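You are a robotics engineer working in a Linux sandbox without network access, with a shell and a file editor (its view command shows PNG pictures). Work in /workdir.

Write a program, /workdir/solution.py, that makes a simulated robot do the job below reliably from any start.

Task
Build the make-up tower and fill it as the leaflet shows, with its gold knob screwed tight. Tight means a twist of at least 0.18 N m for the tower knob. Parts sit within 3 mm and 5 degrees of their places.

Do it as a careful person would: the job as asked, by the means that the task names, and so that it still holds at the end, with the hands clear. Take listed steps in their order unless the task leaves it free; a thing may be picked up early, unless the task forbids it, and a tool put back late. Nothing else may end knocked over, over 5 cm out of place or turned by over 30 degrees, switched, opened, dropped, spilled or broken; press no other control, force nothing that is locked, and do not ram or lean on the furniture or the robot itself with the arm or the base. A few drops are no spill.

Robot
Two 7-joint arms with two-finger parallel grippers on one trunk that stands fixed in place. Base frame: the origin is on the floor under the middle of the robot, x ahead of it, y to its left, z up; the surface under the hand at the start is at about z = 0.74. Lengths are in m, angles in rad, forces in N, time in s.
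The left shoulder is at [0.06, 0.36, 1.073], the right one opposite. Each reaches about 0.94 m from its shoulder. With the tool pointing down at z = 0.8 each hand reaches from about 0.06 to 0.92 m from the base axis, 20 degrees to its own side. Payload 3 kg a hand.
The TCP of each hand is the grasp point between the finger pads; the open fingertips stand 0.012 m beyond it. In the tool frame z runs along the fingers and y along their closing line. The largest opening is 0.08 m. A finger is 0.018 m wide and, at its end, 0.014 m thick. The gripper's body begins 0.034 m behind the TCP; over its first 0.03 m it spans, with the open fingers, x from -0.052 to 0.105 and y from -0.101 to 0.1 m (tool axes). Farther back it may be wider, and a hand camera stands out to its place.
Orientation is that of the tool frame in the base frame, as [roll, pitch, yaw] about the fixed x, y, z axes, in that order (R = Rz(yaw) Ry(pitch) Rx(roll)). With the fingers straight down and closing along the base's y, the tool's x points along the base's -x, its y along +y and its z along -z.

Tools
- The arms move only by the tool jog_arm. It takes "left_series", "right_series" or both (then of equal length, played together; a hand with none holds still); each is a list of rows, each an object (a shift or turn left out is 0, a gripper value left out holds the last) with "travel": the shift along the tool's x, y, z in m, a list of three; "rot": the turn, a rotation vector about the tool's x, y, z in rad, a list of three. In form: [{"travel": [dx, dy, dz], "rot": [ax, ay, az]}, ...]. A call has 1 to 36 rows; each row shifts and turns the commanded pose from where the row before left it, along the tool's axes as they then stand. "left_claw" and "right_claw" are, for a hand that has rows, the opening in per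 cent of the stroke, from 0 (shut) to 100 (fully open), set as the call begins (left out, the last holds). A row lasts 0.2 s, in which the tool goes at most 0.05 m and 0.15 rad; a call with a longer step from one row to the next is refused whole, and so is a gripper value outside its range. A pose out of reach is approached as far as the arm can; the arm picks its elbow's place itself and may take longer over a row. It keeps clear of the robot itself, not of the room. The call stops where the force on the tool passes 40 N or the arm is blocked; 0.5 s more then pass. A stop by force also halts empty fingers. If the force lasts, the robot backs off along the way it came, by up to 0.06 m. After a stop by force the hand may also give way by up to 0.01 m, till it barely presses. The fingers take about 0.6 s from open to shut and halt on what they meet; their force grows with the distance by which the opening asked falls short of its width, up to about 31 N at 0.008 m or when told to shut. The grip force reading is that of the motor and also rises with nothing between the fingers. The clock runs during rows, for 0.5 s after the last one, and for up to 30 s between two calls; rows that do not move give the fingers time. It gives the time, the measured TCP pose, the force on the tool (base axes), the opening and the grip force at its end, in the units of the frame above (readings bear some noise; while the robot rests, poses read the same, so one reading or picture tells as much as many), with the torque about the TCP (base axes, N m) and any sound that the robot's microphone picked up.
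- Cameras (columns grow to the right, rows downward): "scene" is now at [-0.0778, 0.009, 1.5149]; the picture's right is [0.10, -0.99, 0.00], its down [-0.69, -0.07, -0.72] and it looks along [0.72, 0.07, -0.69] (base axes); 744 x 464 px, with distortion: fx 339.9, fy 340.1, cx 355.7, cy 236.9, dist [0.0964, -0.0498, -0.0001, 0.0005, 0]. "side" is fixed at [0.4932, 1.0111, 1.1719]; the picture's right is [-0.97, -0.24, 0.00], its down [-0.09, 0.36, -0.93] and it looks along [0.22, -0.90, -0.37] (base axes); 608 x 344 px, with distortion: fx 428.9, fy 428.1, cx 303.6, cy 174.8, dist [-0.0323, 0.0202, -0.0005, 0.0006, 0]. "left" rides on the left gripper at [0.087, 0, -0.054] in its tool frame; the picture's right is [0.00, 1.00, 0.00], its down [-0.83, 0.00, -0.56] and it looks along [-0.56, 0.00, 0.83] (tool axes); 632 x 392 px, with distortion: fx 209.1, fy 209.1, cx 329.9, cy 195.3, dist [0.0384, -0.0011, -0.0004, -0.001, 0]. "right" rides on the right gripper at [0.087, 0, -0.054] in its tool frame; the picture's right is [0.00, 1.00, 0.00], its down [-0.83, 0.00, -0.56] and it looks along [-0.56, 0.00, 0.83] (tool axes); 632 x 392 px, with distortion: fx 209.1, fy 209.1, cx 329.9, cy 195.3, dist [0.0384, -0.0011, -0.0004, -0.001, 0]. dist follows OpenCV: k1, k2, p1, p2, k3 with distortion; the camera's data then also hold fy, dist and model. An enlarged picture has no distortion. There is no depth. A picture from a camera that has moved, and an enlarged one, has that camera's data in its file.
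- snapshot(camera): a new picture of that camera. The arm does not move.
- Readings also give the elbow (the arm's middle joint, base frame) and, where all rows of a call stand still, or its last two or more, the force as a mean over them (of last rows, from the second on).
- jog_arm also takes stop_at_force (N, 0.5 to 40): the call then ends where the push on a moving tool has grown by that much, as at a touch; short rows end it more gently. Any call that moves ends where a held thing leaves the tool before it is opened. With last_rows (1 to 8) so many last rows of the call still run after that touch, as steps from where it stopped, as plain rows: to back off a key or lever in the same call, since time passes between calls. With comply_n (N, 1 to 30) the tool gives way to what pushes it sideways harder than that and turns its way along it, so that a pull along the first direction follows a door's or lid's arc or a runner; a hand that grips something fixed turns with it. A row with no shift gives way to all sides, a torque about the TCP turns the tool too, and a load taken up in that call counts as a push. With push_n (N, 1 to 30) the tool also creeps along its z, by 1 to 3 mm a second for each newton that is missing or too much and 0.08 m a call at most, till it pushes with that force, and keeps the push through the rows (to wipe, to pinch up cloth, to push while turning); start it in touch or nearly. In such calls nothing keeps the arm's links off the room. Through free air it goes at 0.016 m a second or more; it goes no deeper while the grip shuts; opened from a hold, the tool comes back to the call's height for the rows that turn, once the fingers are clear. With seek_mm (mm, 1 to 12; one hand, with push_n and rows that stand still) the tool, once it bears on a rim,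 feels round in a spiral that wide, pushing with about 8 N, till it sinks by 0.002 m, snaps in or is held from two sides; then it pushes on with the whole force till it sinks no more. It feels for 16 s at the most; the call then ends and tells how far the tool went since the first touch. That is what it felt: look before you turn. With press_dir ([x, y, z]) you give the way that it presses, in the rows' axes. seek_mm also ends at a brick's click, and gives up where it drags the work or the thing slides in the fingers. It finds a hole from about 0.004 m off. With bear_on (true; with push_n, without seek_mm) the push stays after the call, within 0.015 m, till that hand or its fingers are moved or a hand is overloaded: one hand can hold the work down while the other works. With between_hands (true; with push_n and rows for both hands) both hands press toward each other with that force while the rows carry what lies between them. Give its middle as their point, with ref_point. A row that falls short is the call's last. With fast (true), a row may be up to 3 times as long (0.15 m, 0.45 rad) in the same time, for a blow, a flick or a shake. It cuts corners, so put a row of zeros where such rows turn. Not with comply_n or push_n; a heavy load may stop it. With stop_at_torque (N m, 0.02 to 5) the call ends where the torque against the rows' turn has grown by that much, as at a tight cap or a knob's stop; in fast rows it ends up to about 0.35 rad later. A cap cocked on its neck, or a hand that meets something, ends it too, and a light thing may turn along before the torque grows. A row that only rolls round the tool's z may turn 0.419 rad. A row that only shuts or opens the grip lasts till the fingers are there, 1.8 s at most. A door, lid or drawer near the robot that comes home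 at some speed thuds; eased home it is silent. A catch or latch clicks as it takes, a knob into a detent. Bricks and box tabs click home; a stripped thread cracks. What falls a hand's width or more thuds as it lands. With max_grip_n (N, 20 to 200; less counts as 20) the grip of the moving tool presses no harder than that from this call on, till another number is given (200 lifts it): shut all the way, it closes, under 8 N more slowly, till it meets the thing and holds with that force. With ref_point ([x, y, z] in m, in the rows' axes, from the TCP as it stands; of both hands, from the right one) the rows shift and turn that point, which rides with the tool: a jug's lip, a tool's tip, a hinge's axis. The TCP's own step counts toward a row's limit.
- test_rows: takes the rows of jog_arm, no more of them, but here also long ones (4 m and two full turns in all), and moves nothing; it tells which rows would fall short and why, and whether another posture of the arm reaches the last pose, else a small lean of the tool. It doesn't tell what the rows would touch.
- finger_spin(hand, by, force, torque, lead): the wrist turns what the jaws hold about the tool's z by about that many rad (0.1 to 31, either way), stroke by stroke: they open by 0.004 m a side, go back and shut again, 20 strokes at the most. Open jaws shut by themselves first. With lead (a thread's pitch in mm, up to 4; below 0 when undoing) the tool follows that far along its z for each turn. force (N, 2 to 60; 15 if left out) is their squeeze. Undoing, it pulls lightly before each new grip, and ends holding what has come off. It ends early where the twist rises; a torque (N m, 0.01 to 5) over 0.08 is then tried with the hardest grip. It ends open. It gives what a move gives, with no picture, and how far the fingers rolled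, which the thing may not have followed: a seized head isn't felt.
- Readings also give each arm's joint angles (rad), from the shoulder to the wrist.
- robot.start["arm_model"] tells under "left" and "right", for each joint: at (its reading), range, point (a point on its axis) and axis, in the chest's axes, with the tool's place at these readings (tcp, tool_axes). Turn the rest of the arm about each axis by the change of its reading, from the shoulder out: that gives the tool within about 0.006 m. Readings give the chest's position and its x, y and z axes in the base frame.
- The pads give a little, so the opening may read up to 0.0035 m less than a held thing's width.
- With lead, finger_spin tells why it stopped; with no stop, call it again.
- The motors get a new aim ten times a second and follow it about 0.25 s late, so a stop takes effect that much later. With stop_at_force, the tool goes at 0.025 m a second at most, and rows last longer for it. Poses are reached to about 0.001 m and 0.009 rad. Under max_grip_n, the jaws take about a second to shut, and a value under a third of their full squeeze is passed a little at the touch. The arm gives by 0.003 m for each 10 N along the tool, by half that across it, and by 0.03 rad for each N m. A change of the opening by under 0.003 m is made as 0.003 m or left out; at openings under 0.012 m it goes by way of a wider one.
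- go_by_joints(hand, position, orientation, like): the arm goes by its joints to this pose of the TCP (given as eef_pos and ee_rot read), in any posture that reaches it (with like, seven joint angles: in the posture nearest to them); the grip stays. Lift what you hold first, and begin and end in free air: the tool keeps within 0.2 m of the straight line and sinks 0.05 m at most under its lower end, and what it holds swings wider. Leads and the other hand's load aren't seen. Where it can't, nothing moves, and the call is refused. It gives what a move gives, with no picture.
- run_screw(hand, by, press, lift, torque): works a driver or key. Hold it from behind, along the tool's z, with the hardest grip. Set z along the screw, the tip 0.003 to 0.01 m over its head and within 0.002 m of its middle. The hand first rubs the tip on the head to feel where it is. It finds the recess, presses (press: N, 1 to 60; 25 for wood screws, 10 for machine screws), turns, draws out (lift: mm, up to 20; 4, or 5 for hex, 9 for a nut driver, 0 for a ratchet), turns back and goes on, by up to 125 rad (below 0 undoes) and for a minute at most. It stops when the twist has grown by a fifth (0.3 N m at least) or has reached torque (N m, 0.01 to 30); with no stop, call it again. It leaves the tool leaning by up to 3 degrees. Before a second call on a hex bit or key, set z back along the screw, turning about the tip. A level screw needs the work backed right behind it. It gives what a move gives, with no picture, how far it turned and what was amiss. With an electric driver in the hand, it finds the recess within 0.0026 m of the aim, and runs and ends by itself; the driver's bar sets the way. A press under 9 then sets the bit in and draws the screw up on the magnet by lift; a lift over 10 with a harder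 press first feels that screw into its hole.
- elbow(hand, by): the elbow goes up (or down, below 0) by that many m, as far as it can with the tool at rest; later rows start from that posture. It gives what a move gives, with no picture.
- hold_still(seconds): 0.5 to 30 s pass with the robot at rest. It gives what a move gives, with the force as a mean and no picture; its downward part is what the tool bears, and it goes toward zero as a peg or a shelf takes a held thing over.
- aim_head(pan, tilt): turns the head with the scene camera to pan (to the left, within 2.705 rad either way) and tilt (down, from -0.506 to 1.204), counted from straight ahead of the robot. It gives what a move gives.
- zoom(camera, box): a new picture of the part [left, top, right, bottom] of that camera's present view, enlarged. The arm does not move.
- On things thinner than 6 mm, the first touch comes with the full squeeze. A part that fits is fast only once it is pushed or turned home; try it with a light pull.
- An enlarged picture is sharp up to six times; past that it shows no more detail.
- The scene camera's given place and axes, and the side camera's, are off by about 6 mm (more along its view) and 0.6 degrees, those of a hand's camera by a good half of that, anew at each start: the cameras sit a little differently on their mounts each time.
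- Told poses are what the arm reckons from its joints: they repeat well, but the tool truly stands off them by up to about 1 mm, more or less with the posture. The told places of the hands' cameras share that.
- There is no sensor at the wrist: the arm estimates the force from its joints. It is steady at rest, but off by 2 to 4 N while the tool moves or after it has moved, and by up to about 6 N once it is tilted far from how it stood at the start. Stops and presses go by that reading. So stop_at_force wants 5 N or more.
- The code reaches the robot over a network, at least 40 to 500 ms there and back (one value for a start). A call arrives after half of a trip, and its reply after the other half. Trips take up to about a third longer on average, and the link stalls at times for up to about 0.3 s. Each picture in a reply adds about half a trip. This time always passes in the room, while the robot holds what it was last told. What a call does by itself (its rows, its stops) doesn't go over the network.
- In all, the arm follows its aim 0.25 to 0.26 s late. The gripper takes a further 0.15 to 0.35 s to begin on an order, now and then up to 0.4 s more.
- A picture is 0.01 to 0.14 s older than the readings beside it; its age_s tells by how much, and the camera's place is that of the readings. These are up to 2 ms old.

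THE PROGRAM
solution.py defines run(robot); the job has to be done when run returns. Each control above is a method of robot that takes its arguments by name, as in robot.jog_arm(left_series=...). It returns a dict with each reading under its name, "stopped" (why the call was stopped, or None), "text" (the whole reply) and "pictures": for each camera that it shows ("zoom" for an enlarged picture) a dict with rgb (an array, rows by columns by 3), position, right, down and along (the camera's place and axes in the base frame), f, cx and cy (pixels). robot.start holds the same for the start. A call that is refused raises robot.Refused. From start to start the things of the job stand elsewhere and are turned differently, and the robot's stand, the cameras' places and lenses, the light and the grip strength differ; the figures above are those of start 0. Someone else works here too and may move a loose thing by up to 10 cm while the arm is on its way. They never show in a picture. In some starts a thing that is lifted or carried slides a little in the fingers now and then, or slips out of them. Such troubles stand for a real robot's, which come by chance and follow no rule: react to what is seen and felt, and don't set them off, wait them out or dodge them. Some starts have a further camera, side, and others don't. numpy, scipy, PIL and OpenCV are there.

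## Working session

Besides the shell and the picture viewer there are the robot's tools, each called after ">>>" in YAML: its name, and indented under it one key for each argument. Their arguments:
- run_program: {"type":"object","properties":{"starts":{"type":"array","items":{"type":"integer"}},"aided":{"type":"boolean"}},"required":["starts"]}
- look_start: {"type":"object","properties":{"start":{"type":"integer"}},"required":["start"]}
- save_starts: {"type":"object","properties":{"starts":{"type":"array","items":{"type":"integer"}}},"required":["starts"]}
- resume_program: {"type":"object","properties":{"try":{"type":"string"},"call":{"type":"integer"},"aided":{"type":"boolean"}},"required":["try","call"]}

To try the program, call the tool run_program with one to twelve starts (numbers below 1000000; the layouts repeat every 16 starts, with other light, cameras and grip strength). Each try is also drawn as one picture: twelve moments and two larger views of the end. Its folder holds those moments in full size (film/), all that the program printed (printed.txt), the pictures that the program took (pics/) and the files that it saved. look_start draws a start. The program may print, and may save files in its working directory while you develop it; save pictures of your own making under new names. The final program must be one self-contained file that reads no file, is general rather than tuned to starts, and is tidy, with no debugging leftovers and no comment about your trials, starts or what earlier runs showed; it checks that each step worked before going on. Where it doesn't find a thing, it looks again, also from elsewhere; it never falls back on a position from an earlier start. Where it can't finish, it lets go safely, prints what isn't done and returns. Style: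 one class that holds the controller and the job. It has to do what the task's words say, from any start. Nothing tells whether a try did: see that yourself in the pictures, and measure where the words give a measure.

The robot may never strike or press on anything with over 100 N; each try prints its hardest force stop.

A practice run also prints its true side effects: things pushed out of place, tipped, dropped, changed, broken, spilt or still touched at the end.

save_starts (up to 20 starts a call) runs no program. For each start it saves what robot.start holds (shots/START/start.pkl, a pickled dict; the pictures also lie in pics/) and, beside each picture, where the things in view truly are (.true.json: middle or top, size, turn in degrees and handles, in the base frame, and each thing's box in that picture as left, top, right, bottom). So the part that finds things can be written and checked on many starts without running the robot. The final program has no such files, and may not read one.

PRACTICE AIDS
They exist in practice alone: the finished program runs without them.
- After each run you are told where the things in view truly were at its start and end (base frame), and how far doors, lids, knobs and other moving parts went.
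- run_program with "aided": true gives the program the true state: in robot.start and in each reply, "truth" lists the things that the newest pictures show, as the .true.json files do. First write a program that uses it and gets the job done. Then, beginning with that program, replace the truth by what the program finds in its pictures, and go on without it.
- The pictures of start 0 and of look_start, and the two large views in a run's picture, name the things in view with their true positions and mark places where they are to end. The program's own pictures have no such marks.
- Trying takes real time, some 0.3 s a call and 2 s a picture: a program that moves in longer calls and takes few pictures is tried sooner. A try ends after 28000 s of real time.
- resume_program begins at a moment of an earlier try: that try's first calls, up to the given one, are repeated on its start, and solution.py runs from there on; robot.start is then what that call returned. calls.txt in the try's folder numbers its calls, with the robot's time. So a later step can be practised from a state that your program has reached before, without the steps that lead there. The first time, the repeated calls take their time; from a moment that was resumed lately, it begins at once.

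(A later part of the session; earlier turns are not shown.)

```bash
cd /workdir; sed -n 1,380p src/d_job.py
```

```text
# ------------------------------------------------------------------ the job

ROWS_PER_CALL = 36
FULL_OPENING = 80.0
ARM_PLAY = np.array([0.4, 0.4, 0.5, 0.005, 0.005, 0.005])
PAD_BOX = (180, 220, 480, 380)
OVERVIEW_BOXES = [(0, 62, 350, 278), (282, 62, 632, 278)]
SEARCH_AREA = ((500, 1030), (-720, 780))

# Poses of the left hand as x, y, z and yaw; the right hand's are their mirror images.
PARKED = (450, 480, 1150, 0)
LOOKOUTS = [(580, 300, 1120, 0), (730, 200, 1080, -QUARTER), (720, 160, 1080, -3.0), (680, 450, 1080, 0)]
# The sides from which a camera is shown a thing: yaw, tilt, greatest distance from the shoulder, height over it.
SIDES = [(0, 0.3, 700, 180), (0, 0, 760, 150), (-QUARTER, 0, 770, 150), (-3.1, -0.35, 800, 160)]

KNOB_PITCH = 1.25
KNOB_TORQUE = 0.3
MOST_SETBACKS_IN_A_ROW = 10


class Setback(Exception):
    """A step did not work out; the job goes on from a new look at the table."""


class TowerBuilder:
    """Holds the robot, what is known of the table, and the steps of the job."""

    def __init__(self, robot):
        self.robot = robot
        self.hands = [Record(name=name, side=side, part=None, hold=None, grip=None, offset=np.zeros(3), calibrated=False)
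                      for name, side in (('left', 1), ('right', -1))]
        self.note(robot.start)
        for hand in self.hands:
            hand.aim = hand.tool
            hand.lens = lens = robot.start['pictures'][hand.name]
            axes = Rotation.from_matrix(np.array([lens['right'], lens['down'], lens['along']]).T).as_matrix()
            hand.mount = hand.told_mount = inverse(hand.tool) @ pose_of(1000 * np.array(lens['position']), axes)
            hand.shoulder = 1000 * np.add(robot.start['chest position'], robot.start['arm_model'][hand.name]['point'][0])
        self.loose, self.tower = [], []
        self.free_cells, self.foreign = None, np.zeros((0, 6))
        self.tried_takes = []
        self.tiers_are_square = False

    # -------------------------------------------------------------- moving

    def note(self, reply):
        self.reply, self.at_rest = reply, False
        for hand in self.hands:
            axes = Rotation.from_euler('xyz', reply[hand.name + '_ee_rot']).as_matrix()
            hand.tool = pose_of(1000 * np.array(reply[hand.name + '_eef_pos']) - hand.offset, axes)
            hand.gap = 1000 * reply[hand.name + '_finger_gap']

    def jog(self, hand, poses, opening=None, **options):
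        """Takes the tool through the poses, a row for each. Tells whether nothing stopped it."""
        if opening is not None:
            options[hand.name + '_claw'] = 100 * opening / FULL_OPENING
        for first in range(0, len(poses), ROWS_PER_CALL):
            batch = poses[first:first + ROWS_PER_CALL]
            steps = [inverse(before) @ after for before, after in zip([hand.aim, *batch], batch)]
            rows = [{'travel': (step[:3, 3] / 1000).tolist(), 'rot': vector_of(step[:3, :3]).tolist()} for step in steps]
            self.note(self.robot.jog_arm(**{hand.name + '_series': rows}, **options))
            DEV.jog(self, hand, batch[-1], len(rows), options)  #DEV
            hand.aim = hand.tool if self.reply['stopped'] else batch[-1]
            self.check_hold()
            if self.reply['stopped']:
                return False
        return True

    def check_hold(self):
        for hand in self.hands:
            if hand.part and (hand.gap < hand.hold.width - 4.5 or hand.gap < 1.5 or 'left the tool' in (self.reply['stopped'] or '')):
                part, hand.part = hand.part, None
                raise Setback(f'the {part.kind} has slipped out of the fingers')

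    def move(self, hand, waypoints, row_shift=ROW_SHIFT, **options):
        """Goes straight from waypoint to waypoint, slowing down at each."""
        poses = [hand.aim]
        for waypoint in waypoints:
            poses += paced(hand, [poses[-1], waypoint], row_shift)
        return self.jog(hand, poses[1:], **options)

    def set_opening(self, hand, opening, **options):
        self.jog(hand, [hand.aim], opening, **options)

    def rest(self):
        """Lets the arms come to rest, and allows for where they stand off their aims by more than their play."""
        if not self.at_rest:
            self.note(self.robot.hold_still(seconds=0.5))
            self.at_rest = True
            self.check_hold()
            for hand in self.hands:
                error = inverse(hand.aim) @ hand.tool
                error = np.r_[error[:3, 3], vector_of(error[:3, :3])]
                hand.aim = twisted(hand.aim, error - np.clip(error, -ARM_PLAY, ARM_PLAY))

    def travel(self, hand, goal, opening=None):
        """Goes up and across, over all that is in the way, to the goal or as near above it as is safe."""
        points = hand_points(max(hand.gap, opening or 0), 12)
        if hand.part:
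            points = np.vstack([points, apply(hand.grip, np.vstack([hand.part.model.hull, hand.part.model.skin[:, :3]]))])
        walls = self.walls()
        still_out = [kind for kind in HOLDS if sum(part.kind == kind for part in self.tower) < COUNTS[kind]]
        floor = TABLE_Z + 12 + max((MODELS[kind].height for kind in still_out), default=0)
        way = between(hand, hand.aim, goal, np.linspace(0, 1, 2 + int(2 * rows_needed(hand, hand.aim, goal))))
        heights = [pose[2, 3] + max(0, lift_needed(arm_points(hand, pose, points), walls, floor)) for pose in way]
        way = [shifted(pose, UP * (height - pose[2, 3])) for pose, height in zip(way, arch_over(heights))]
        rising = paced(hand, [hand.aim, way[0]], 30) if way[0][2, 3] > hand.aim[2, 3] + 1 else []
        if not self.jog(hand, rising + paced(hand, way), opening):
            raise Setback(f'the {hand.name} hand was stopped on its way: {self.reply["stopped"]}')
        if distance(hand.tool, way[-1]) > 15 or angle_between(hand.tool, way[-1]) > 0.1:
            raise Setback(f'the {hand.name} hand fell short')

    def lower(self, hand, goal):
        """Goes over the goal and then down to it, feeling for anything in the way."""
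        above = shifted(goal, UP * max(0, hand.aim[2, 3] - goal[2, 3]))
        if not self.move(hand, [above, goal], 12, stop_at_force=9):
            raise Setback(f'the {hand.name} hand was stopped on its way down: {self.reply["stopped"]}')

    def go_to_station(self, hand, station):
        x, y, z, yaw = station
        goal = pose_of((x, hand.side * y, z), tool_axes(hand.side * yaw))
        if distance(hand.tool, goal) > 20:
            self.travel(hand, goal, None if hand.part else FULL_OPENING)

    def make_way_for(self, hand):
        for other in self.hands:
            if other is not hand:
                self.go_to_station(other, PARKED)

    # -------------------------------------------------------------- looking

    def zoom(self, hand, box):
        picture = self.robot.zoom(camera=hand.name, box=[float(side) for side in box])['pictures']['zoom']
        return make_view(picture, hand)

    def look(self, hand, points):
        """An enlarged picture of these points."""
        self.rest()
        seen = apply(inverse(hand.tool @ hand.mount), points)
        rays = np.clip(seen[:, :2] / np.maximum(seen[:, 2:], 5), -1.6, 1.6)
        lens = hand.lens
        pixels = rays * (1 + lens['dist'][0] * (rays ** 2).sum(1, keepdims=True)) * lens['f'] + [lens['cx'], lens['cy']]
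        size = np.array(lens['rgb'].shape[1::-1])
        low, high = np.clip([pixels.min(0) - 8, pixels.max(0) + 8], 0, size)
        half = np.maximum(high - low, size / 6) / 2
        middle = np.clip((low + high) / 2, half, size - half)
        return self.zoom(hand, [*(middle - half), *(middle + half)])

    def look_at(self, hand, thing):
        return self.look(hand, apply(thing.pose, thing.model.hull))

    def overview(self, lookout):
        """Views of the table from both hands; they take turns at the lookouts that lie close together."""
        views = []
        for hand in self.hands:
            for other in self.hands[::-1] if hand is self.hands[0] else self.hands:
                self.go_to_station(other, lookout if other is hand or lookout is LOOKOUTS[0] else PARKED)
            self.rest()
            views += [self.zoom(hand, box) for box in OVERVIEW_BOXES]
        return views

    def things(self, but=None):
        return [thing for thing in self.tower + self.loose if thing is not but]

    def in_sight(self, but=None):
        """All things that can hide others, with those in the hands."""
        held = [make_thing(hand.part.kind, hand.tool @ hand.grip) for hand in self.hands if hand.part not in (None, but)]
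        return self.things(but) + held

    def walls(self, but=None):
        return np.vstack([uprights(self.things(but)), self.foreign])

    def part(self, kind):
        """The tower's part of this kind."""
        return next(part for part in self.tower if part.kind == kind)

    def move_thing(self, thing, pose):
        """Gives a thing a new pose, along with all that it carries in the tower."""
        motion, moved = pose @ inverse(thing.pose), [thing]
        for part in self.tower:
            if part.parent in moved:
                moved.append(part)
        for part in moved:
            part.pose = motion @ part.pose

    def refit(self, thing, views, freedom, reaches=(6, 3, 2, 1.2, 0.7, 0.5), turns=(0,)):
        """Fits a thing anew, beginning at each of these turns about its axis."""
        freedom = np.array(freedom) * [1, 1, 1, 1, 1, shows_turn(thing)]
        fit = max((fit_edges(thing.model, thing.pose @ pose_of(rotation=about_z(turn)), views, self.in_sight(thing), freedom, reaches)
                   for turn in turns), key=lambda fit: fit.support)
        DEV.fit(self, 'refit', thing, views, fit)  #DEV
        if fit.support < 0.3 or fit.count < 15:
            raise Setback(f'the {thing.kind} is not where it was')
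        self.move_thing(thing, fit.pose)

    def follow_tower(self, guide, goal, view, freedom, reaches=(6, 3, 2, 1.2, 0.7, 0.5)):
        """Fits the tower anew by its guide, unless the held part hides that. Gives where the goal then is."""
        place = inverse(guide.pose) @ goal
        if len(edge_samples(view, guide.model, guide.pose, self.in_sight(guide))[0]) > 60:
            self.refit(guide, [view], freedom, reaches)
        return guide.pose @ place

    def check_surroundings(self, hand, spot):
        """Makes sure that nothing has been moved near the spot."""
        view = self.look(hand, spot + lattice((-170, 0, 170), (-170, 0, 170), [0]))
        for thing in self.loose:
            if thing.kind != 'rack' and np.linalg.norm((thing.pose[:3, 3] - spot)[:2]) < 240:
                score = self.colour_match(thing, [view])
                DEV.around(thing, score)  #DEV
                if score < -0.15 and fit_edges(thing.model, thing.pose, [view], self.in_sight(thing), STANDING_STILL, (2, 1.2)).support < 0.55:
                    raise Setback(f'a {thing.kind} has been moved')

    def colour_match(self, thing, views):
        """From 1, where the views show a thing's colours at its pose, over 0, where it is hidden, down to -1."""
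        hidden = [silhouette(view, [own_hand(view), *in_front(view, thing.model, thing.pose, self.in_sight(thing))], 2) for view in views]
        return colour_score(thing.model, thing.pose, views, hidden)

    def circle_round(self, hand, points):
        """Views of these points from several sides."""
        self.make_way_for(hand)
        x, y, _ = points.mean(0) - hand.shoulder
        bearing, views = np.arctan2(y, x), []
        for yaw, tilt, farthest, height in SIDES:
            spot = hand.shoulder[:2] + polar(min(np.hypot(x, y), farthest), bearing)
            self.travel(hand, pose_of((*spot, max(points[:, 2].min(), TABLE_Z) + height), tool_axes(bearing + hand.side * yaw, tilt)))
            views.append(self.look(hand, points))
        return views

    def free_hand_near(self, spot):
        return min(self.hands, key=lambda hand: (hand.part is not None, np.linalg.norm(spot - hand.shoulder)))

    # -------------------------------------------------------------- finding the parts

    def calibrate(self):
        """Finds how the hands' cameras sit on their mounts, from their own pads and from the base."""
        views = self.overview(LOOKOUTS[0])
        for hand in self.hands:
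            if not hand.calibrated:
                hand.pads = [self.zoom(hand, PAD_BOX)]
                rough_mount(hand, hand.pads)
                hand.table_colour = table_colour([view for view in views if view.hand is hand])
        shape = MODELS['base']
        places = likely_places(shape, stances_of(shape), SEARCH_AREA, views, self.masks(views), 1)
        if not places:
            raise Setback('the base is not to be seen')
        pose = fit_any_turn(shape, places[0], views, []).pose
        for hand in self.hands:
            if not hand.calibrated:
                views = self.circle_round(hand, apply(pose, shape.hull))
                fit = fit_mount(hand, hand.pads, views, shape, pose, [], (10, 6, 3, 2, 1.2, 0.7, 0.5, 0.5))
                DEV.say('calibrated', hand.name, fit.support, fit.pose[:3, 3], (inverse(hand.told_mount) @ hand.mount)[:3, 3])  #DEV
                if fit.support < 0.45:
                    raise Setback(f'the {hand.name} camera does not see the base where it was')
                known = any(other.calibrated for other in self.hands) and distance(pose, fit.pose) < 3
                pose = pose_of((*(pose if known else fit.pose)[:2, 3], TABLE_Z), fit.pose[:3, :3])
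                hand.calibrated, hand.offset = True, (fit.pose - pose)[:3, 3]
                hand.aim = shifted(hand.aim, -hand.offset)
                self.note(self.reply)

    def survey(self):
        """Finds all the parts, from as many sides as it takes, and maps the table."""
        views = []
        for lookout in LOOKOUTS:
            views += self.overview(lookout)
            remembered, self.loose = self.loose, []
            if self.tower:
                self.find_tower(views)
            self.find_standing(views, remembered)
            DEV.survey(self, views)  #DEV
            if not any(self.missing(kind) for kind in HOLDS):
                break
        for kind in HOLDS:
            if self.missing(kind):
                self.find_fallen(kind, views)
        table, foreign = map_table(views, self.things())
        self.free_cells = table & ~foreign
        self.foreign = foreign_uprights(foreign | beyond_table_ends(table))
        DEV.map(self, table, foreign)  #DEV

    def missing(self, kind):
        """How many parts of a kind are not accounted for."""
        return COUNTS[kind] - sum(thing.kind == kind for thing in self.in_sight())

    def find_tower(self, views):
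        """Follows the tower if it has been moved."""
        base = self.tower[0]
        shape = assembly([(part.model, inverse(base.pose) @ part.pose) for part in self.tower])
        known, fit = (fit_edges(shape, base.pose, views, [], ON_TABLE, reaches) for reaches in ((1.2,), (3, 2, 1.2, 0.7)))
        if fit.support < 0.5:
            masks = [explained(view, []) for view in views]
            places = likely_places(shape, [pose_of(UP * TABLE_Z, base.pose[:3, :3])], SEARCH_AREA, views, masks, 1)
            fit = max((fit_any_turn(shape, pose, views, []) for pose in [base.pose, *places]), key=lambda fit: fit.support)
        DEV.lines.append(f'tower {known.support:.2f} {fit.support:.2f} {distance(fit.pose, base.pose):.1f}')  #DEV
        if fit.support > known.support + 0.1:
            self.move_thing(base, fit.pose)

    def find_standing(self, views, remembered):
        """Finds the parts that stand on the table or in the rack."""
        for kind in COUNTS:
            shape = self.rack_as_left(remembered) if kind == 'rack' else MODELS[kind]
            if kind == 'divider':
                self.adopt_racked(views)
            if self.missing(kind):
                places = likely_places(shape, stances_of(shape), SEARCH_AREA, views, self.masks(views), self.missing(kind) + 3)
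                self.adopt(kind, shape, places + [thing.pose for thing in remembered if thing.kind == kind and not has_fallen(thing)], views)

    def find_fallen(self, kind, views):
        """Looks closely at the spots, on the table or on other things, where the views show a kind's paints."""
        shape, walls = MODELS[kind], uprights(self.things())
        cells = MAP_CELLS[np.min([np.linalg.norm((MAP_CELLS - hand.shoulder)[:, :2], axis=1) for hand in self.hands], axis=0) < 920]
        tops = np.full(len(cells), TABLE_Z)
        for wall in walls:
            tops = np.maximum(tops, wall[5] * (sideways_gaps(cells, wall[None])[:, 0] < 25))
        points = np.vstack([cells[tops + shape.height / 2 + 12 > TABLE_Z + z] + UP * z for z in np.arange(3, 250, 7.0)])
        for spot in likely_spots(shape, points, views, self.masks(views), self.missing(kind) + 3):
            if self.missing(kind):
                reach = np.hypot(shape.radius, shape.height / 2) + 20
                self.foreign = np.vstack([self.foreign, [*spot[:2], *spot[:2], reach, spot[2] + shape.height]])
                close = self.circle_round(self.free_hand_near(spot), spot + lattice(*[(-reach, reach)] * 3) * [1, 1, 0.5])
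                fit = fit_any_attitude(shape, spot, close, self.masks(close), self.in_sight())
                DEV.fallen(self, kind, spot, close, fit)  #DEV
                if is_convincing(fit):
                    self.loose.append(make_thing(kind, fit.pose))

    @staticmethod
    def rack_as_left(things):
        """The model of the rack with the dividers that it held among these things."""
        racks, dividers = ([thing.pose for thing in things if thing.kind == kind] for kind in ('rack', 'divider'))
        return loaded_rack([place for place in RACK_PLACES
                            if not racks or any(distance(racks[0] @ pose_of(place), pose) < 10 for pose in dividers)])

    def masks(self, views, more=()):
        """The pixels that tell nothing about a further part."""
        return [explained(view, [*self.in_sight(), *more]) for view in views]

    def adopt(self, kind, shape, poses, views):
        """Takes those of the poses at which the views bear a missing part out, the best first."""
        fits = [fit_any_turn(shape, pose, views, self.in_sight()) for pose in poses if self.has_room(shape, pose)]
        while fits and self.missing(kind):
            masks = self.masks(views)
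            for fit in fits:
                fit.colour = colour_score(shape, fit.pose, views, masks)
            DEV.adopt(kind, fits, list(filter(is_convincing, fits)), self.missing(kind) == 1)  #DEV
            fits = sorted(filter(is_convincing, fits), key=lambda fit: fit.colour + fit.support)
            if fits:
                self.loose.append(make_thing(kind, fits.pop().pose))
            fits = [fit for fit in fits if self.has_room(shape, fit.pose)]

    def adopt_racked(self, views):
        """Takes the dividers that the views show in the rack."""
        dividers = [make_thing('divider', rack.pose @ pose_of(place)) for rack in self.loose if rack.kind == 'rack' for place in RACK_PLACES]
        scores = [colour_score(divider.model, divider.pose, views, self.masks(views, dividers[:i] + dividers[i + 1:]))
                  for i, divider in enumerate(dividers)]
        DEV.lines.append('div' + str(np.round(scores, 2)))  #DEV
        self.loose += [dividers[i] for i in np.argsort(scores)[::-1][:self.missing('divider')] if scores[i] > 0.08]

    def has_room(self, shape, pose):
        core = apply(pose, shape.centre + 0.6 * (shape.hull - shape.centre))
        return clearance(np.vstack([core, apply(pose, shape.centre)]), uprights(self.things())) > 0

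    # -------------------------------------------------------------- choosing grips and places

    def plan(self, thing, goals, fetching=False, ignored=()):
        """The hand, the grip and the poses in which a thing is best taken and put at one of the goals."""
        walls = np.vstack([uprights([other for other in self.things(thing) if other not in ignored]), self.foreign])
        options = fallen_options(thing, goals) if has_fallen(thing) else standing_options(thing, goals, fetching)
        best = Record(cost=np.inf)
        for option, hand in product(options, self.hands):
            cost, chosen = option.cost, []
            for poses in (option.takes, option.puts):
                if poses and cost < best.cost:
                    tools = [pose @ option.grip for pose in poses]
                    costs = [awkwardness(hand, tool, option.hold.points, walls) + self.distaste(hand, tool) for tool in tools]
                    cost, chosen = cost + min(costs), chosen + [poses[np.argmin(costs)]]
            if option.puts and cost < best.cost:
                best = Record(cost=cost, thing=thing, hand=hand, hold=option.hold, grip=option.grip, take=chosen[0], put=chosen[1])
        return best
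```

```bash
cd /workdir; sed -n 381,740p src/d_job.py
```

```text
    def distaste(self, hand, tool):
        """A cost for each time that a pose like this has been tried in vain."""
        return sum(3 for other, tried in self.tried_takes if other is hand and distance(tool, tried) < 20 and angle_between(tool, tried) < 0.3)

    def in_the_way_of(self, thing, goals):
        """The loose parts that keep the hands from taking a thing to one of the goals."""
        movable = [other for other in self.loose if other is not thing and other.kind not in ('rack', 'divider')]
        movable.sort(key=lambda other: min(distance(other.pose, pose) for pose in [thing.pose, *goals]))
        for count in range(1, 5):
            plan = self.plan(thing, goals, ignored=movable[:count])
            if plan.cost < np.inf:
                points = [arm_points(plan.hand, pose @ plan.grip, plan.hold.points) for pose in (plan.take, plan.put)]
                return [other for other in movable[:count] if clearance(np.vstack(points), uprights([other])) < 2.5]
        return []

    def table_room(self):
        """For each cell of the map, how far it is from the table's edge and from foreign things."""
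        cells = np.pad(self.free_cells, 1).astype(np.uint8)
        return cv2.distanceTransform(cells, cv2.DIST_L2, 5)[1:-1, 1:-1].ravel() * MAP_STEP

    def free_spots(self, thing, keep_clear=()):
        """Poses on the table, the nearest first, where a thing can stand well apart from all else."""
        margin = 120 if has_fallen(thing) and thing.model.radius < 40 else 70
        spots = MAP_CELLS[self.table_room() > thing.model.radius + margin - 25]
        gaps = sideways_gaps(spots, np.vstack([self.walls(thing), *keep_clear])).min(1) - thing.model.radius
        spots, gaps = spots[gaps > 25], gaps[gaps > 25]
        farness = np.min([np.linalg.norm((spots - hand.shoulder)[:, :2], axis=1) for hand in self.hands], axis=0)
        costs = np.linalg.norm(spots - thing.pose[:3, 3], axis=1) + 5 * np.maximum(0, margin - gaps) + 5 * np.maximum(0, farness - 740)
        return [pose_of(spots[i]) for i in best_apart(spots, -costs, 40, 4)]

    def choose_work_place(self, base):
        """Where both hands reach all of the tower and the least has to be put aside. Gives that too."""
        spots = MAP_CELLS[self.table_room() > base.model.radius + 10]
        others = self.things(base)
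        gaps = np.array([sideways_gaps(spots, uprights([thing])).min(1) for thing in others]) - base.model.radius
        farness = np.max([np.linalg.norm((spots - hand.shoulder)[:, :2], axis=1) for hand in self.hands], axis=0)
        trouble = np.array([{'rack': 1000, 'large tier': 3}.get(thing.kind, 1) for thing in others])
        costs = np.maximum(0, farness - 715) / 22 + trouble @ (gaps < 22) + 0.004 * np.maximum(0, 60 - gaps).sum(0)
        best = costs.argmin()
        return pose_of(spots[best]), [thing for thing, gap in zip(others, gaps[:, best]) if gap < 22]

    # -------------------------------------------------------------- taking and placing

    def pick(self, plan):
        """Takes a thing as planned and measures how it sits in the fingers."""
        hand, thing, grip = plan.hand, plan.thing, plan.grip
        DEV.plan(self, plan)  #DEV
        thing.pose, hand.hold, opening = plan.take, plan.hold, plan.hold.opening
        self.tried_takes.append((hand, thing.pose @ grip))
        self.make_way_for(hand)
        views = []
        if thing.kind == 'divider' and plan.hold.flat == 'y':
            sides = [thing.pose @ grip @ pose_of((0, aside, 0)) for aside in (-70, 70)]
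            self.travel(hand, max(sides, key=lambda side: spare_reach(hand, side)), opening)
            views.append(self.look_at(hand, thing))
        self.travel(hand, thing.pose @ grip, opening)
        self.check_surroundings(hand, thing.pose[:3, 3])
        self.refit(thing, [*views, self.look_at(hand, thing)], STANDING)
        self.lower(hand, shifted(thing.pose @ grip, UP * 2 * has_fallen(thing)))
        self.refit(thing, [*views, self.look_at(hand, thing)], STANDING_STILL, (3, 2, 1.2, 0.7, 0.5))
        if has_fallen(thing):
            self.move(hand, [shifted(thing.pose @ grip, -UP * 1.5)], 2, stop_at_force=8)
        elif distance(hand.tool, thing.pose @ grip) > 1:
            self.move(hand, [thing.pose @ grip], 5)
        self.set_opening(hand, 0, max_grip_n=plan.hold.squeeze)
        if not -3.8 < hand.gap - plan.hold.width < 1.5:
            raise Setback(f'the fingers did not close on the {thing.kind}')
        self.loose.remove(thing)
        hand.part, hand.grip = thing, centred(plan.hold, inverse(hand.tool) @ thing.pose)

    def follow_grip(self, hand, view):
        """Allows for any slide of the held part in the fingers, and tells whether the view bears its pose out.
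        A divider that is held by its faces shows only its edge, which tells too little."""
        part = hand.part
        part.pose = hand.tool @ hand.grip
        frame = pose_of(hand.tool[:3, 3], about_z(heading(hand.tool)))
        freedom = np.array(HELD) * [1, 1, 1, 1, 1, part.model.period > 0]
        fit, slid = (fit_edges(part.model, part.pose, [view], self.things(), freedom, reaches, frame)
                     for reaches in ((1.2, 0.7, 0.5), (10, 5, 2, 1.2, 0.7, 0.5, 0.5)))
        DEV.fit(self, 'grip', part, [view], slid, frame); DEV.say('    near', fit.support, 'moved', apparent_move(view, part.model, part.pose, slid.pose) if fit.count else 0)  #DEV
        if (part.kind == 'divider' and hand.hold.flat == 'y') or fit.count < 15:
            return True
        if slid.support > max(0.4, fit.support + 0.05) and apparent_move(view, part.model, part.pose, slid.pose) > 1:
            hand.grip = inverse(hand.tool) @ slid.pose
            DEV.say('  SLID', part.kind)  #DEV
        return max(fit.support, slid.support) > 0.4

    def bring(self, hand, goal, depth, guide=None):
        """Brings the held part to just above its place, which moves with the guide. Gives the place."""
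        self.travel(hand, goal @ inverse(hand.grip))
        self.check_surroundings(hand, goal[:3, 3])
        if guide:
            goal = self.follow_tower(guide, goal, self.look_at(hand, guide), STANDING_HIGH)
        self.follow_grip(hand, self.look(hand, apply(hand.tool @ hand.grip, hand.part.model.hull)))
        self.lower(hand, shifted(goal, UP * (depth + 3)) @ inverse(hand.grip))
        return self.aim(hand, goal, depth, guide)

    def aim(self, hand, goal, depth, guide):
        """Looks at the held part and its place together and lines them up. Gives the place."""
        points = apply(hand.tool @ hand.grip, hand.part.model.hull)
        if guide:
            edges = apply(guide.pose, guide.model.edges[:, :3])
            points = np.vstack([points, edges[np.linalg.norm((edges - goal[:3, 3])[:, :2], axis=1) < hand.part.model.radius + 45]])
        view = self.look(hand, points)
        if not self.follow_grip(hand, view) and guide:
            raise Setback(f'the {hand.part.kind} does not sit in the fingers as it should')
        if guide:
            goal = self.follow_tower(guide, goal, view, STANDING_STILL, (2, 1.2, 0.7, 0.5))
        self.move(hand, [shifted(goal, UP * (depth + 3)) @ inverse(hand.grip)], 5)
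        return goal

    def press(self, hand, goal, beyond=5.0, force=10):
        """Lowers the held part till it bears. Gives how far it then stands above its place."""
        self.move(hand, [shifted(goal, -UP * beyond) @ inverse(hand.grip)], 2, stop_at_force=force)
        proud = (hand.tool @ hand.grip)[2, 3] - goal[2, 3]
        DEV.press(self, hand, goal)  #DEV
        if hand.tool[2, 3] > hand.aim[2, 3] + 1:
            self.move(hand, [shifted(hand.aim, UP * (hand.tool - hand.aim)[2, 3])])
        return proud

    def release(self, hand):
        """Lets go of the held part, which counts as loose until it is seen in its place."""
        part = hand.part
        part.pose = hand.tool @ hand.grip
        hand.part = None
        self.set_opening(hand, hand.hold.opening)
        self.loose.append(part)
        return part

    def put_on_table(self, hand, goal):
        self.bring(hand, goal, 2)
        self.press(hand, goal, 15)
        part = self.release(hand)
        self.travel(hand, hand.aim)
        if lean(goal) > 0.5:
            raise Setback(f'the {part.kind} has yet to be stood up')
        part.pose = pose_of((*part.pose[:2, 3], TABLE_Z), about_z(heading(part.pose)))
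        self.refit(part, [self.look_at(hand, part)], STANDING)

    def put_in_tower(self, hand, goal, step):
        """Pushes the held part home, lets go of it and checks how it sits."""
        guide = self.part(step.parent)
        if step.kind != 'knob' or distance(hand.part.pose, goal) > step.proud:
            goal = self.push_home(hand, self.bring(hand, goal, step.depth, guide), step, guide)
        if step.kind == 'knob':
            self.screw_tight(hand)
        part = self.release(hand)
        self.travel(hand, hand.aim)
        part.pose = goal
        self.refit(part, [self.look_at(hand, part)], SEATED, (2, 1.2, 0.7, 0.5))
        if step.kind != 'divider' and not sits_at(part, goal):
            raise Setback(f'the {step.kind} does not sit in its place')
        if 'tier' not in step.kind:
            part.pose = goal
        self.join(part, guide)

    def push_home(self, hand, goal, step, guide):
        for _ in range(3):
            if self.press(hand, goal, step.beyond) < step.proud:
                return goal
            self.move(hand, [shifted(goal, UP * (step.depth + 3)) @ inverse(hand.grip)], 10)
            goal = self.aim(hand, goal, step.depth, guide)
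        raise Setback(f'the {step.kind} does not go into its place')

    def join(self, part, parent):
        """Counts a loose part as a part of the tower."""
        self.loose.remove(part)
        self.tower.append(part)
        part.parent, self.tried_takes = parent, []

    def screw_tight(self, hand):
        """Screws the held knob down until it takes the torque."""
        for _ in range(5):
            self.note(self.robot.finger_spin(hand=hand.name, by=25, force=25, torque=KNOB_TORQUE, lead=KNOB_PITCH))
            hand.aim = hand.tool
            DEV.say('spin', hand.tool[:3, 3], hand.gap, self.reply['text'][self.reply['text'].find('fingers rolled'):].replace(chr(10),' | '))  #DEV
            if self.reply['stopped']:
                break
        if 'torque' not in (self.reply['stopped'] or ''):
            self.release(hand)
            raise Setback('the knob does not come tight')

    def measure_tower(self):
        """Fits the base and the tiers anew, from several sides. Gives the views."""
        points = np.vstack([apply(part.pose, part.model.hull) for part in self.tower])
        views = self.circle_round(self.free_hand_near(points.mean(0)), points)
        for kind in ('base', 'large tier', 'small tier'):
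            self.refit(self.part(kind), views, TWISTED, (2, 2, 1.2, 0.7, 0.5), np.linspace(-0.14, 0.14, 9))
        DEV.say('NOTE twists', np.degrees(self.twists()), 'base', self.part('base').pose[:3, 3], np.degrees(heading(self.part('base').pose)))  #DEV
        return views

    def twists(self):
        """How far each tier is turned against the base."""
        return np.array([wrap(heading(self.part(kind).pose) - heading(self.part('base').pose), QUARTER)
                         for kind in ('large tier', 'small tier')])

    def square_tiers(self):
        """Tightening the knob turns the tiers within the play of their pegs; this turns them back by the top post."""
        tier = self.part('small tier')
        for _ in range(3):
            self.measure_tower()
            if np.abs(self.twists()).max() < 0.035:
                break
            plan = self.plan(tier, [tier.pose])
            if plan.cost == np.inf:
                break
            hand = plan.hand
            self.make_way_for(hand)
            self.travel(hand, plan.take @ plan.grip, plan.hold.opening)
            self.lower(hand, plan.take @ plan.grip)
            self.set_opening(hand, 0, max_grip_n=plan.hold.squeeze)
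            turn_back = plan.take @ pose_of(rotation=about_z(-self.twists().mean())) @ inverse(plan.take)
            self.jog(hand, between(hand, hand.aim, turn_back @ hand.aim, [0.25, 0.5, 0.75, 1]))
            self.set_opening(hand, plan.hold.opening)
            self.move_thing(self.part('large tier'), turn_back @ self.part('large tier').pose)
        self.tiers_are_square = True

    # -------------------------------------------------------------- the leaflet's steps

    def put_aside(self, thing, keep_clear=()):
        """Stands a thing on a free spot within easy reach. Tells whether there was a way to."""
        plan = self.plan(thing, self.free_spots(thing, keep_clear), fetching=True)
        if plan.cost < np.inf:
            self.carry_to_table(plan)
        return plan.cost < np.inf

    def carry_to_table(self, plan):
        self.pick(plan)
        self.put_on_table(plan.hand, plan.put)

    def put_down(self, hand):
        """Sets the held part down on a free spot, from where it is taken anew."""
        part, grip, walls = hand.part, inverse(hand.grip), self.walls()
        part.pose = hand.tool @ hand.grip
        ways = [Record(goal=goal, cost=cost + awkwardness(hand, goal @ grip, hand.hold.points, walls))
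                for cost, goals in settings_down(part, hand.hold, grip, self.free_spots(part)) for goal in goals]
        if all(way.cost == np.inf for way in ways):
            raise Setback(f'there is no room to set the {part.kind} down')
        self.make_way_for(hand)
        self.put_on_table(hand, min(ways, key=lambda way: way.cost).goal)

    def prepare(self, things, goals, fetching=False):
        """A plan that takes one of the things to one of the goals; first moves what makes that impossible."""
        for _ in range(4):
            plan = min((self.plan(thing, goals, fetching) for thing in things), key=lambda plan: plan.cost)
            if plan.cost < np.inf:
                return plan
            keep_clear = [np.array([[*pose[:2, 3], *pose[:2, 3], 130, TABLE_Z] for pose in (things[0].pose, *goals)])]
            if not any(self.put_aside(thing, keep_clear) for thing in [*self.in_the_way_of(things[0], goals), things[0]]):
                if not any(self.put_aside(thing, keep_clear) for thing in self.in_the_way_of(things[0], self.free_spots(things[0]))):
                    break
        raise Setback(f'there is no way to take the {things[0].kind} to its place')

    def set_base(self):
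        """Clears a work place and stands the base there."""
        base = self.loose_of('base')[0]
        place, in_the_way = self.choose_work_place(base)
        DEV.say('work place', place[:3, 3], [thing.kind for thing in in_the_way])  #DEV
        for thing in in_the_way:
            self.carry_to_table(self.prepare([thing], self.free_spots(thing, [uprights([make_thing('base', place)])]), fetching=True))
        self.carry_to_table(self.prepare([base], [place]))
        self.join(base, None)

    def loose_of(self, kind):
        things = [thing for thing in self.loose if thing.kind == kind]
        if not things:
            raise Setback(f'no {kind} is to be seen')
        return things

    def open_places(self, step):
        places = [self.part(step.parent).pose @ place for place in step.places]
        return [place for place in places if not any(part.kind == step.kind and distance(part.pose, place) < 20 for part in self.tower)]

    def add(self, step):
        """Brings one more part of a step into the tower, or first stands up one that has fallen."""
        things, places = self.loose_of(step.kind), self.open_places(step)
        seated = [thing for thing, place in product(things, places) if step.kind != 'knob' and sits_at(thing, place)]
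        fallen = [thing for thing in things if has_fallen(thing)]
        if seated:
            self.join(seated[0], self.part(step.parent))
        elif fallen:
            self.carry_to_table(self.prepare(fallen[:1], self.free_spots(fallen[0])))
        else:
            on_tower = [thing for thing in things if distance(thing.pose, self.tower[0].pose) < 200 and thing.pose[2, 3] > TABLE_Z + 10]
            plan = self.prepare(on_tower or things, places)
            self.pick(plan)
            self.put_in_tower(plan.hand, plan.put, step)

    def inspect(self):
        """Checks that the finished tower shows all its parts, and takes those that it does not for loose again."""
        views = self.measure_tower()
        DEV.say('NOTE inspect', ' '.join(f'{part.kind[:3]}{100 * self.colour_match(part, views):.0f}' for part in self.tower))  #DEV
        for part in self.tower:
            if COUNTS[part.kind] > 1 and self.colour_match(part, views) < -0.3:
                self.tower.remove(part)
                raise Setback(f'a {part.kind} has left its place')

    def work(self):
        if not all(hand.calibrated for hand in self.hands):
            self.calibrate()
        self.survey()
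        for hand in self.hands:
            if hand.part:
                self.put_down(hand)
        if not self.tower:
            self.set_base()
        for step in STEPS:
            while self.open_places(step):
                self.add(step)
            if step.kind == 'knob' and not self.tiers_are_square:
                self.square_tiers()
        self.inspect()

    def draw_back(self):
        """Opens the empty hands and lifts them clear of what they were about."""
        for hand in self.hands:
            if hand.hold and not hand.part:
                self.set_opening(hand, max(hand.hold.opening, min(hand.gap + 6, FULL_OPENING)))
                self.move(hand, [shifted(hand.aim, UP * np.clip(1040 - hand.aim[2, 3], 0, 100))], 25)
                hand.hold = None

    def attempt(self, action):
        """Tells whether an action went through; prints what kept it from that."""
        try:
            action()
        except (Setback, self.robot.Refused) as setback:
            print(f'Setback: {setback}.')
            DEV.setback(self, setback)  #DEV
            return False
        return True

    def leave(self):
        """Sets down whatever is still held and parks the hands."""
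        for hand in self.hands:
            if hand.part and not self.attempt(lambda: self.put_down(hand)) and hand.part:
                self.release(hand)
        self.attempt(self.draw_back)
        for hand in self.hands:
            self.attempt(lambda: self.go_to_station(hand, PARKED))

    def report(self):
        lacking = {kind: COUNTS[kind] - sum(part.kind == kind for part in self.tower) for kind in HOLDS}
        faults = [f'{count} x {kind} not in place' for kind, count in lacking.items() if count]
        if not faults and np.abs(self.twists()).max() > np.radians(5):
            faults.append('the tiers are turned against the base')
        print('Not done: ' + ', '.join(faults) + '.' if faults else 'The tower is built and filled, and its knob is tight.')

    def build(self):
        setbacks, most_parts = 0, 0
        while setbacks < MOST_SETBACKS_IN_A_ROW and not self.attempt(self.work):
            self.attempt(self.draw_back)
            setbacks = 1 if len(self.tower) > most_parts else setbacks + 1
            most_parts = max(most_parts, len(self.tower))
        self.leave()
        self.report()


def run(robot):
    DEV.begin(robot)  #DEV
    TowerBuilder(robot).build()
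```

```bash
cd /workdir; python dev/dg.py 017; ls runs | tail -20
```

```text
start32  potL. lipR. basL. potL. potL<SLID@145>. potL. potL~0.4. divL. divL(9.4). divL. divL. colR. larL~0.2(-2.2) botR. botR(-1.2) botR(-1.4) botR~0.2(-1.2) smaR~0.4. smaR<SLID@481>. knoR(8.1) sp18 sp15 sp3 tw[-5.52 -5.3 ] tw[-2.84 -2.87] tw[0.29 0.18] lipR. lipR. lipR~0.2. lipR~0.6. tw[2.76 2.45] min pot0
start33  potL. basR. potL
  !97 the pot has slipped out of the fingers [F151 pot 592,130,761 z0.0 0.64/0.81] potL{1.6>0.3,0.5>0.8}<SLID@167>(-2.4) potL. potL. potL. potL~0.2<SLID@255>. divL(1.2) divL. divL. divL. colR. larL. botR. botR
  !449 the bottle has slipped out of the fingers [F503 bot 492,202,765 z-0.3 -0.10/0.10] [F516 bot 562,-21,774 z0.1 -0.10/0.27] [F528 bot 518,-257,756 z0.1 -0.07/0.12] [F540 bot 690,-357,755 z-0.0 0.84/0.64] botR{1.6>0.0,0.5>1.1}. botR. botR. botR. smaR. knoR(8.1) sp18 sp15 sp3 tw[-3.49 -2.84] tw[-3.64 -2.97] tw[1.76 1.62] lipR. lipR. lipR. lipR~0.4<SLID@806>. tw[4.34 4.21] min pot0
start34  potL. basL. potL. potL. potR. potL. divL. divL. divL. divL. colR. larL~0.2. botR(-1.3) botR. botR. botR. smaR~0.6
  !425 the right hand fell short !430 !431 !432 !433 !434 !435 !436 !437 !438 !439
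start35  potL<SLID@55>. botR. basR. potR<SLID@121>. potL<SLID@144>. potL<SLID@166>. potL<SLID@188>. divL(9.4). divL. divL. divL. colR. larL~0.2. botR. botR. botR. botR. smaR. knoR(9.0) sp19 sp15 sp2 tw[-4.51 -4. ] tw[2.25 2.51] tw[-5.15 -4.21] lipR. lipR. lipR. lipR. tw[2.22 2.55] min pot0
start37  basR. potL. potL. potL~0.4. potL~0.4. divL. divL(9.0). divL. divL. colR. larL. botR. botR. botR. botR~0.2(-1.3) smaR~0.2. lipR. knoR(8.5) sp17 sp15 sp4 tw[-2.67 -1.85] tw[-2.32 -1.67] tw[1.48 1.37] lipR. lipR. lipR. lipR~0.6. tw[1. 2.59] min lip-3
start38  potL~0.2. lipL<SLID@79>(7.2) basL. potL. potL. potL. potL. divL. divL(9.1). divL. divL
  !293 the divider has slipped out of the fingers divL
  !309 a divider has been moved divL. colR~0.6
  !349 a bottle has been moved colR~0.8
  !364 a lipstick has been moved colR~0.6
  !377 a bottle has been moved colR~0.8. larL~0.2. botR. botR<SLID@470>. botR. botR. smaR~0.6. knoR
  !558 the knob has slipped out of the fingers knoR !580 knoR<SLID@604>(9.2) sp19 sp15 sp3 tw[-9.95 -9.7 ] tw[4.75 4.15] tw[6.22 5.32] lipR. lipR. lipL. lipR~0.2. tw[-4.36 -3.05] min pot0
start39  colL. basL. potL. potL. potL. potL. divL. divL. divL. divL. colR. larL~0.8(-1.4) botR(-1.4) botR. botR. botR~0.2. smaR~0.4. knoR(8.3) sp18 sp15 sp6 tw[-2.12 0.11] tw[-7.55 -6.85] tw[3.53 2.85] lipR<SLID@550>. lipR. lipR. lipR~0.2<SLID@616>(2.5)<SLID@625>(2.6)(2.8)
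  !638 the lipstick does not go into its place<SLID@652>(1.9) lipR.
  !685 the right hand was stopped on its way: stopped in  !695 !702 tw[ 0.07 -0.05] min pot0
start40 
  !22 the left camera does not see the base where it was potL. potR. basR~0.4. potL. potR. potL. potL. divL. divL. divL. divL. colR. larL~0.2. botR. botR. botR. botR. smaR~0.4. smaR(1.4) knoR(8.8) sp17 sp15 sp4 tw[-6.7 -6.3] tw[-0.45 -0.54] lipR<SLID@579>. lipR. lipR. lipR~0.2. tw[-1.96 -1.55] min pot0
start41  basL~0.2. potL. potL. potL. potL~0.2. divL. divL. divL. divL. colR. larL. botR(-2.0) botR. botR(-1.4) botR. smaR. knoR(8.0) sp18 sp15 sp4 tw[-4.28 -3.93] tw[1.07 0.6 ] lipR. lipR. lipR. lipR~0.6. tw[-1.38 -1.32] min pot0
start42  colR. potL. botR. basR. potL. potL. potL. potL. divL. divL. divL. divL. colR. larL~0.2. botR. botR<SLID@411>(-1.5) botR
  !429 the bottle has slipped out of the fingers [F483 bot 493,225,763 z0.2 -0.09/0.10] [F496 bot 686,-192,754 z-0.0 0.76/0.66] botR{1.6>0.0,0.5>1.1}
  !510 the right hand was stopped on its way down: stoppe. botR. botR~0.2. smaR~0.6. knoR(8.5) sp18 sp15 sp4 tw[-5.2 -5.03] tw[-1.21 -0.95] lipR. lipR. lipR. lipR. tw[1.89 0.24] min pot0
start43  botR. basR~0.4. potL. potL. potL. potL~0.2. divL. divL. divL. divL. colR~0.6. larL~0.2. botR. botR. botR. botR. smaR~0.2. lipR. knoR(9.7) sp17 sp16 sp4 tw[-2.18 -6.21] tw[ 1.73 -2.09] tw[ 2. -1.74] lipR. lipR. lipR. lipR~0.2. tw[ 1.81 -0.48] min pot0
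start44  potL
  !52 the pot has slipped out of the fingers potL. lipL. basL~0.4
  !111 the base is not where it was basR~0.6. potL. potL. potL. potL. divL. divL. divL. divL. colR. larL. botR. botR. botR. botR~0.2. lipR. smaR~0.4. lipR. knoR(8.9) sp18 sp15 sp4 tw[-4.71 -4.55] tw[5.94 9.03] tw[-5.79 -5.21]
  !618 the right hand fell short tw[-1.64 -2.16] tw[-0.73 -0.87] lipL. lipR<SLID@697>(3.9)(4.0)<SLID@712>(6.7)
  !718 the lipstick does not go into its place(6.5) lipR. lipR. lipR. tw[-2.98 -2.24] min pot0
015_start2
015_start3
015_start5
015_start8
016_start3
016_start5
016_start6
016_start7
017_start32
017_start33
017_start34
017_start35
017_start37
017_start38
017_start39
017_start40
017_start41
017_start42
017_start43
017_start44
```

```bash
cd /workdir; cat dev/t10.py dev/off.py; ls runs/017_start34; grep -n "SETBACK" runs/017_start34/log.txt | head -3
```

```text
exec(open('/workdir/dev/rl.py').read())
def state(name,i=-1):
    r=Run(name); e=[e for e in r.L if e['tag']=='state'][i]; b=fake(r.H)
    b.loose=[make_thing(*t) for t in e['loose']]; b.tower=[make_thing(*t) for t in e['tower']]; b.foreign=e['foreign']; b.free_cells=e['free']
    return r,b
if __name__=='__main__':
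  for name,kind,i in (('016_start7','lipstick',-1),('016_start6','pot',-1),('015_start3','divider',0)):
    try: r,b=state(name,i)
    except Exception as ex: print(name,ex); continue
    print(name)
    for t in b.tower: print('  ',t.kind,t.pose[:3,3],round(np.degrees(heading(t.pose)),1),round(lean(t.pose),3))
    step=[s for s in STEPS if s.kind==kind][0]; goals=b.open_places(step); th=b.loose_of(kind)[0]; walls=b.walls(th); hold=HOLDS[kind]; pts=hand_points(hold.opening)
    print('loose',[(t.kind,t.pose[:3,3].round()) for t in b.loose])
    for g in goals:
        best=[]
        for hand in b.hands:
            for tilt in TILTS[:7]:
                for grip in grips_of(th.model,hold,tilt):
                    for turn in turns_of(th.model):
                        tool=g@turn@grip
                        best.append((round(min(clearance(arm_points(hand,tool,pts),walls),99),1),round(spare_reach(hand,tool)),round(wrist_roll(hand,tool),1),hand.name,tilt,round(heading(tool),2)))
        print(g[:3,3],sorted(best)[::-1][:3])
exec(open('/workdir/dev/lib.py').read())
exec(compile(open('/workdir/src/d_job.py').read(),'d_job','exec'))
exec(open('/workdir/dev/devlog.py').read())
DEV.f=sys.stdout; DEV.t0=time.time(); DEV.dump=lambda **d:None
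def fake(H):
    b=TowerBuilder.__new__(TowerBuilder); b.hands=list(H.values())
    for h in b.hands: h.part=None
    b.tried_takes=[]; b.loose=[]; b.tower=[]; b.foreign=np.zeros((0,6)); return b
def mapimg(table,foreign,things):
    im=np.zeros((*MAP_SHAPE,3),np.uint8); im[table]=(90,140,90); im[foreign]=(255,60,60); im=cv2.resize(im,None,fx=2,fy=2,interpolation=0)
    for t in things:
        for w in uprights([t]):
            p=lambda x,y:(int((y+800)/2.5),int((x-450)/2.5)); cv2.line(im,p(*w[:2]),p(*w[2:4]),(255,255,255),max(1,int(w[4]/1.25)))
    return im[::-1,::-1].copy()
calls.txt
film
film.png
fits.pkl
log.txt
pics
printed.txt
solution.py
401:[425 676] SETBACK the right hand fell short
407:[430 686] SETBACK the right hand fell short
409:[431 687] SETBACK the right hand fell short
```

```bash
cd /workdir; sed -n 392,410p runs/017_start34/log.txt | cut -c1-260; grep -n "^42[2-6]" runs/017_start34/calls.txt | cut -c1-700; head -5 runs/017_start34/calls.txt | cut -c1-300
```

```text
[418 666]   refit large tier d [-0.09  0.02 -0.12] [1. 1. 3.] z 821.66 sup 0.78 150
[419 667]   jog r 1 [718.  79. 891.] err [0.22 0.3  0.03] [ 5. -5.  7.] F [ 0.4 -1.2  0.4] gap 15.30 {} 
[420 670]   jog r 10 [718.  79. 876.] err [0.52 0.3  0.73] [ 5. -5.  7.] F [0.6 0.9 0.3] gap 15.30 {'orce': 10} 
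[420 670]  PRESS bottle [ 0.75  0.03 -0.77] [-5. -5. -7.] F [0.59 0.91 0.3 ]
[421 671]   jog r 1 [718.  79. 876.] err [-0.08  0.2  -0.67] [ 0. -5. -0.] F [ 1.1  0.7 -0.2] gap 25.20 {'claw': 31.2} 
[422 673]   jog r 5 [718.  79. 906.] err [ 0.12 -0.6   0.24] [ 0. -5. -0.] F [ 0.7  0.  -1. ] gap 25.20 {} 
[424 674]   refit bottle d [0.06 0.48 0.32] [-3. -5. -0.] z 827.40 sup 0.93 152
[424 674 real 882] PICK small tier right [ 902. -192.  740.] -> [671.  33. 884.] h 16.80 None leans 0.00 0.00 tools 0.60 0.60 cost 7.89 tilt 0.60 yaws 3.01 3.14
[425 676]   jog r 29 [ 902. -192.  835.] err [-164.11  237.9    71.73] [-872. -177. 2524.] F [ 0.8  0.3 -0.7] gap 39.30 {'claw': 48.8} 
[425 676] SETBACK the right hand fell short
[426 677]   jog l 1 [ 450.  480. 1150.] err [-0.3   0.1  -0.23] [ 2. -1. -2.] F [-0.7 -0.2 -1.5] gap 79.50 {'claw': 100.0} 
[427 678]   jog l 1 [ 450.  480. 1150.] err [-0.2   0.1  -0.23] [ 2. -1. -2.] F [-0.7 -0.2 -1.6] gap 79.50 {} 
[428 679]   jog r 1 [ 902. -192.  835.] err [-164.21  238.1    71.93] [-872. -176. 2525.] F [ 0.5  0.4 -0.2] gap 45.30 {'claw': 56.6} 
[429 682]   jog r 7 [ 902. -192.  935.] err [-211.41  221.6    58.93] [-872. -176. 2525.] F [-0.7 -0.5  0.3] gap 45.30 {} 
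[430 686]   jog r 29 [ 580. -300. 1120.] err [181.56 457.92  76.17] [-696.  -75. 1492.] F [ 0.7  0.1 -1.1] gap 80.10 {'claw': 100.0} 
[430 686] SETBACK the right hand fell short
[431 687]   jog r 1 [ 580. -300. 1120.] err [181.46 458.12  76.47] [-697.  -72. 1490.] F [ 0.3  0.2 -0.7] gap 80.10 {'claw': 100.0} 
[431 687] SETBACK the right hand fell short
[432 688]   jog r 1 [ 580. -300. 1120.] err [181.36 458.12  76.57] [-699.  -74. 1491.] F [ 0.3  0.2 -0.7] gap 80.10 {'claw': 100.0} 
422:422 672.8 s jog_arm
423:423 674.1 s hold_still
424:424 674.3 s zoom
425:425 676.4 s jog_arm
426:426 677.3 s jog_arm
1 1.9 s jog_arm
2 3.5 s jog_arm
3 4.7 s hold_still
4 5.0 s zoom
5 5.3 s zoom
```

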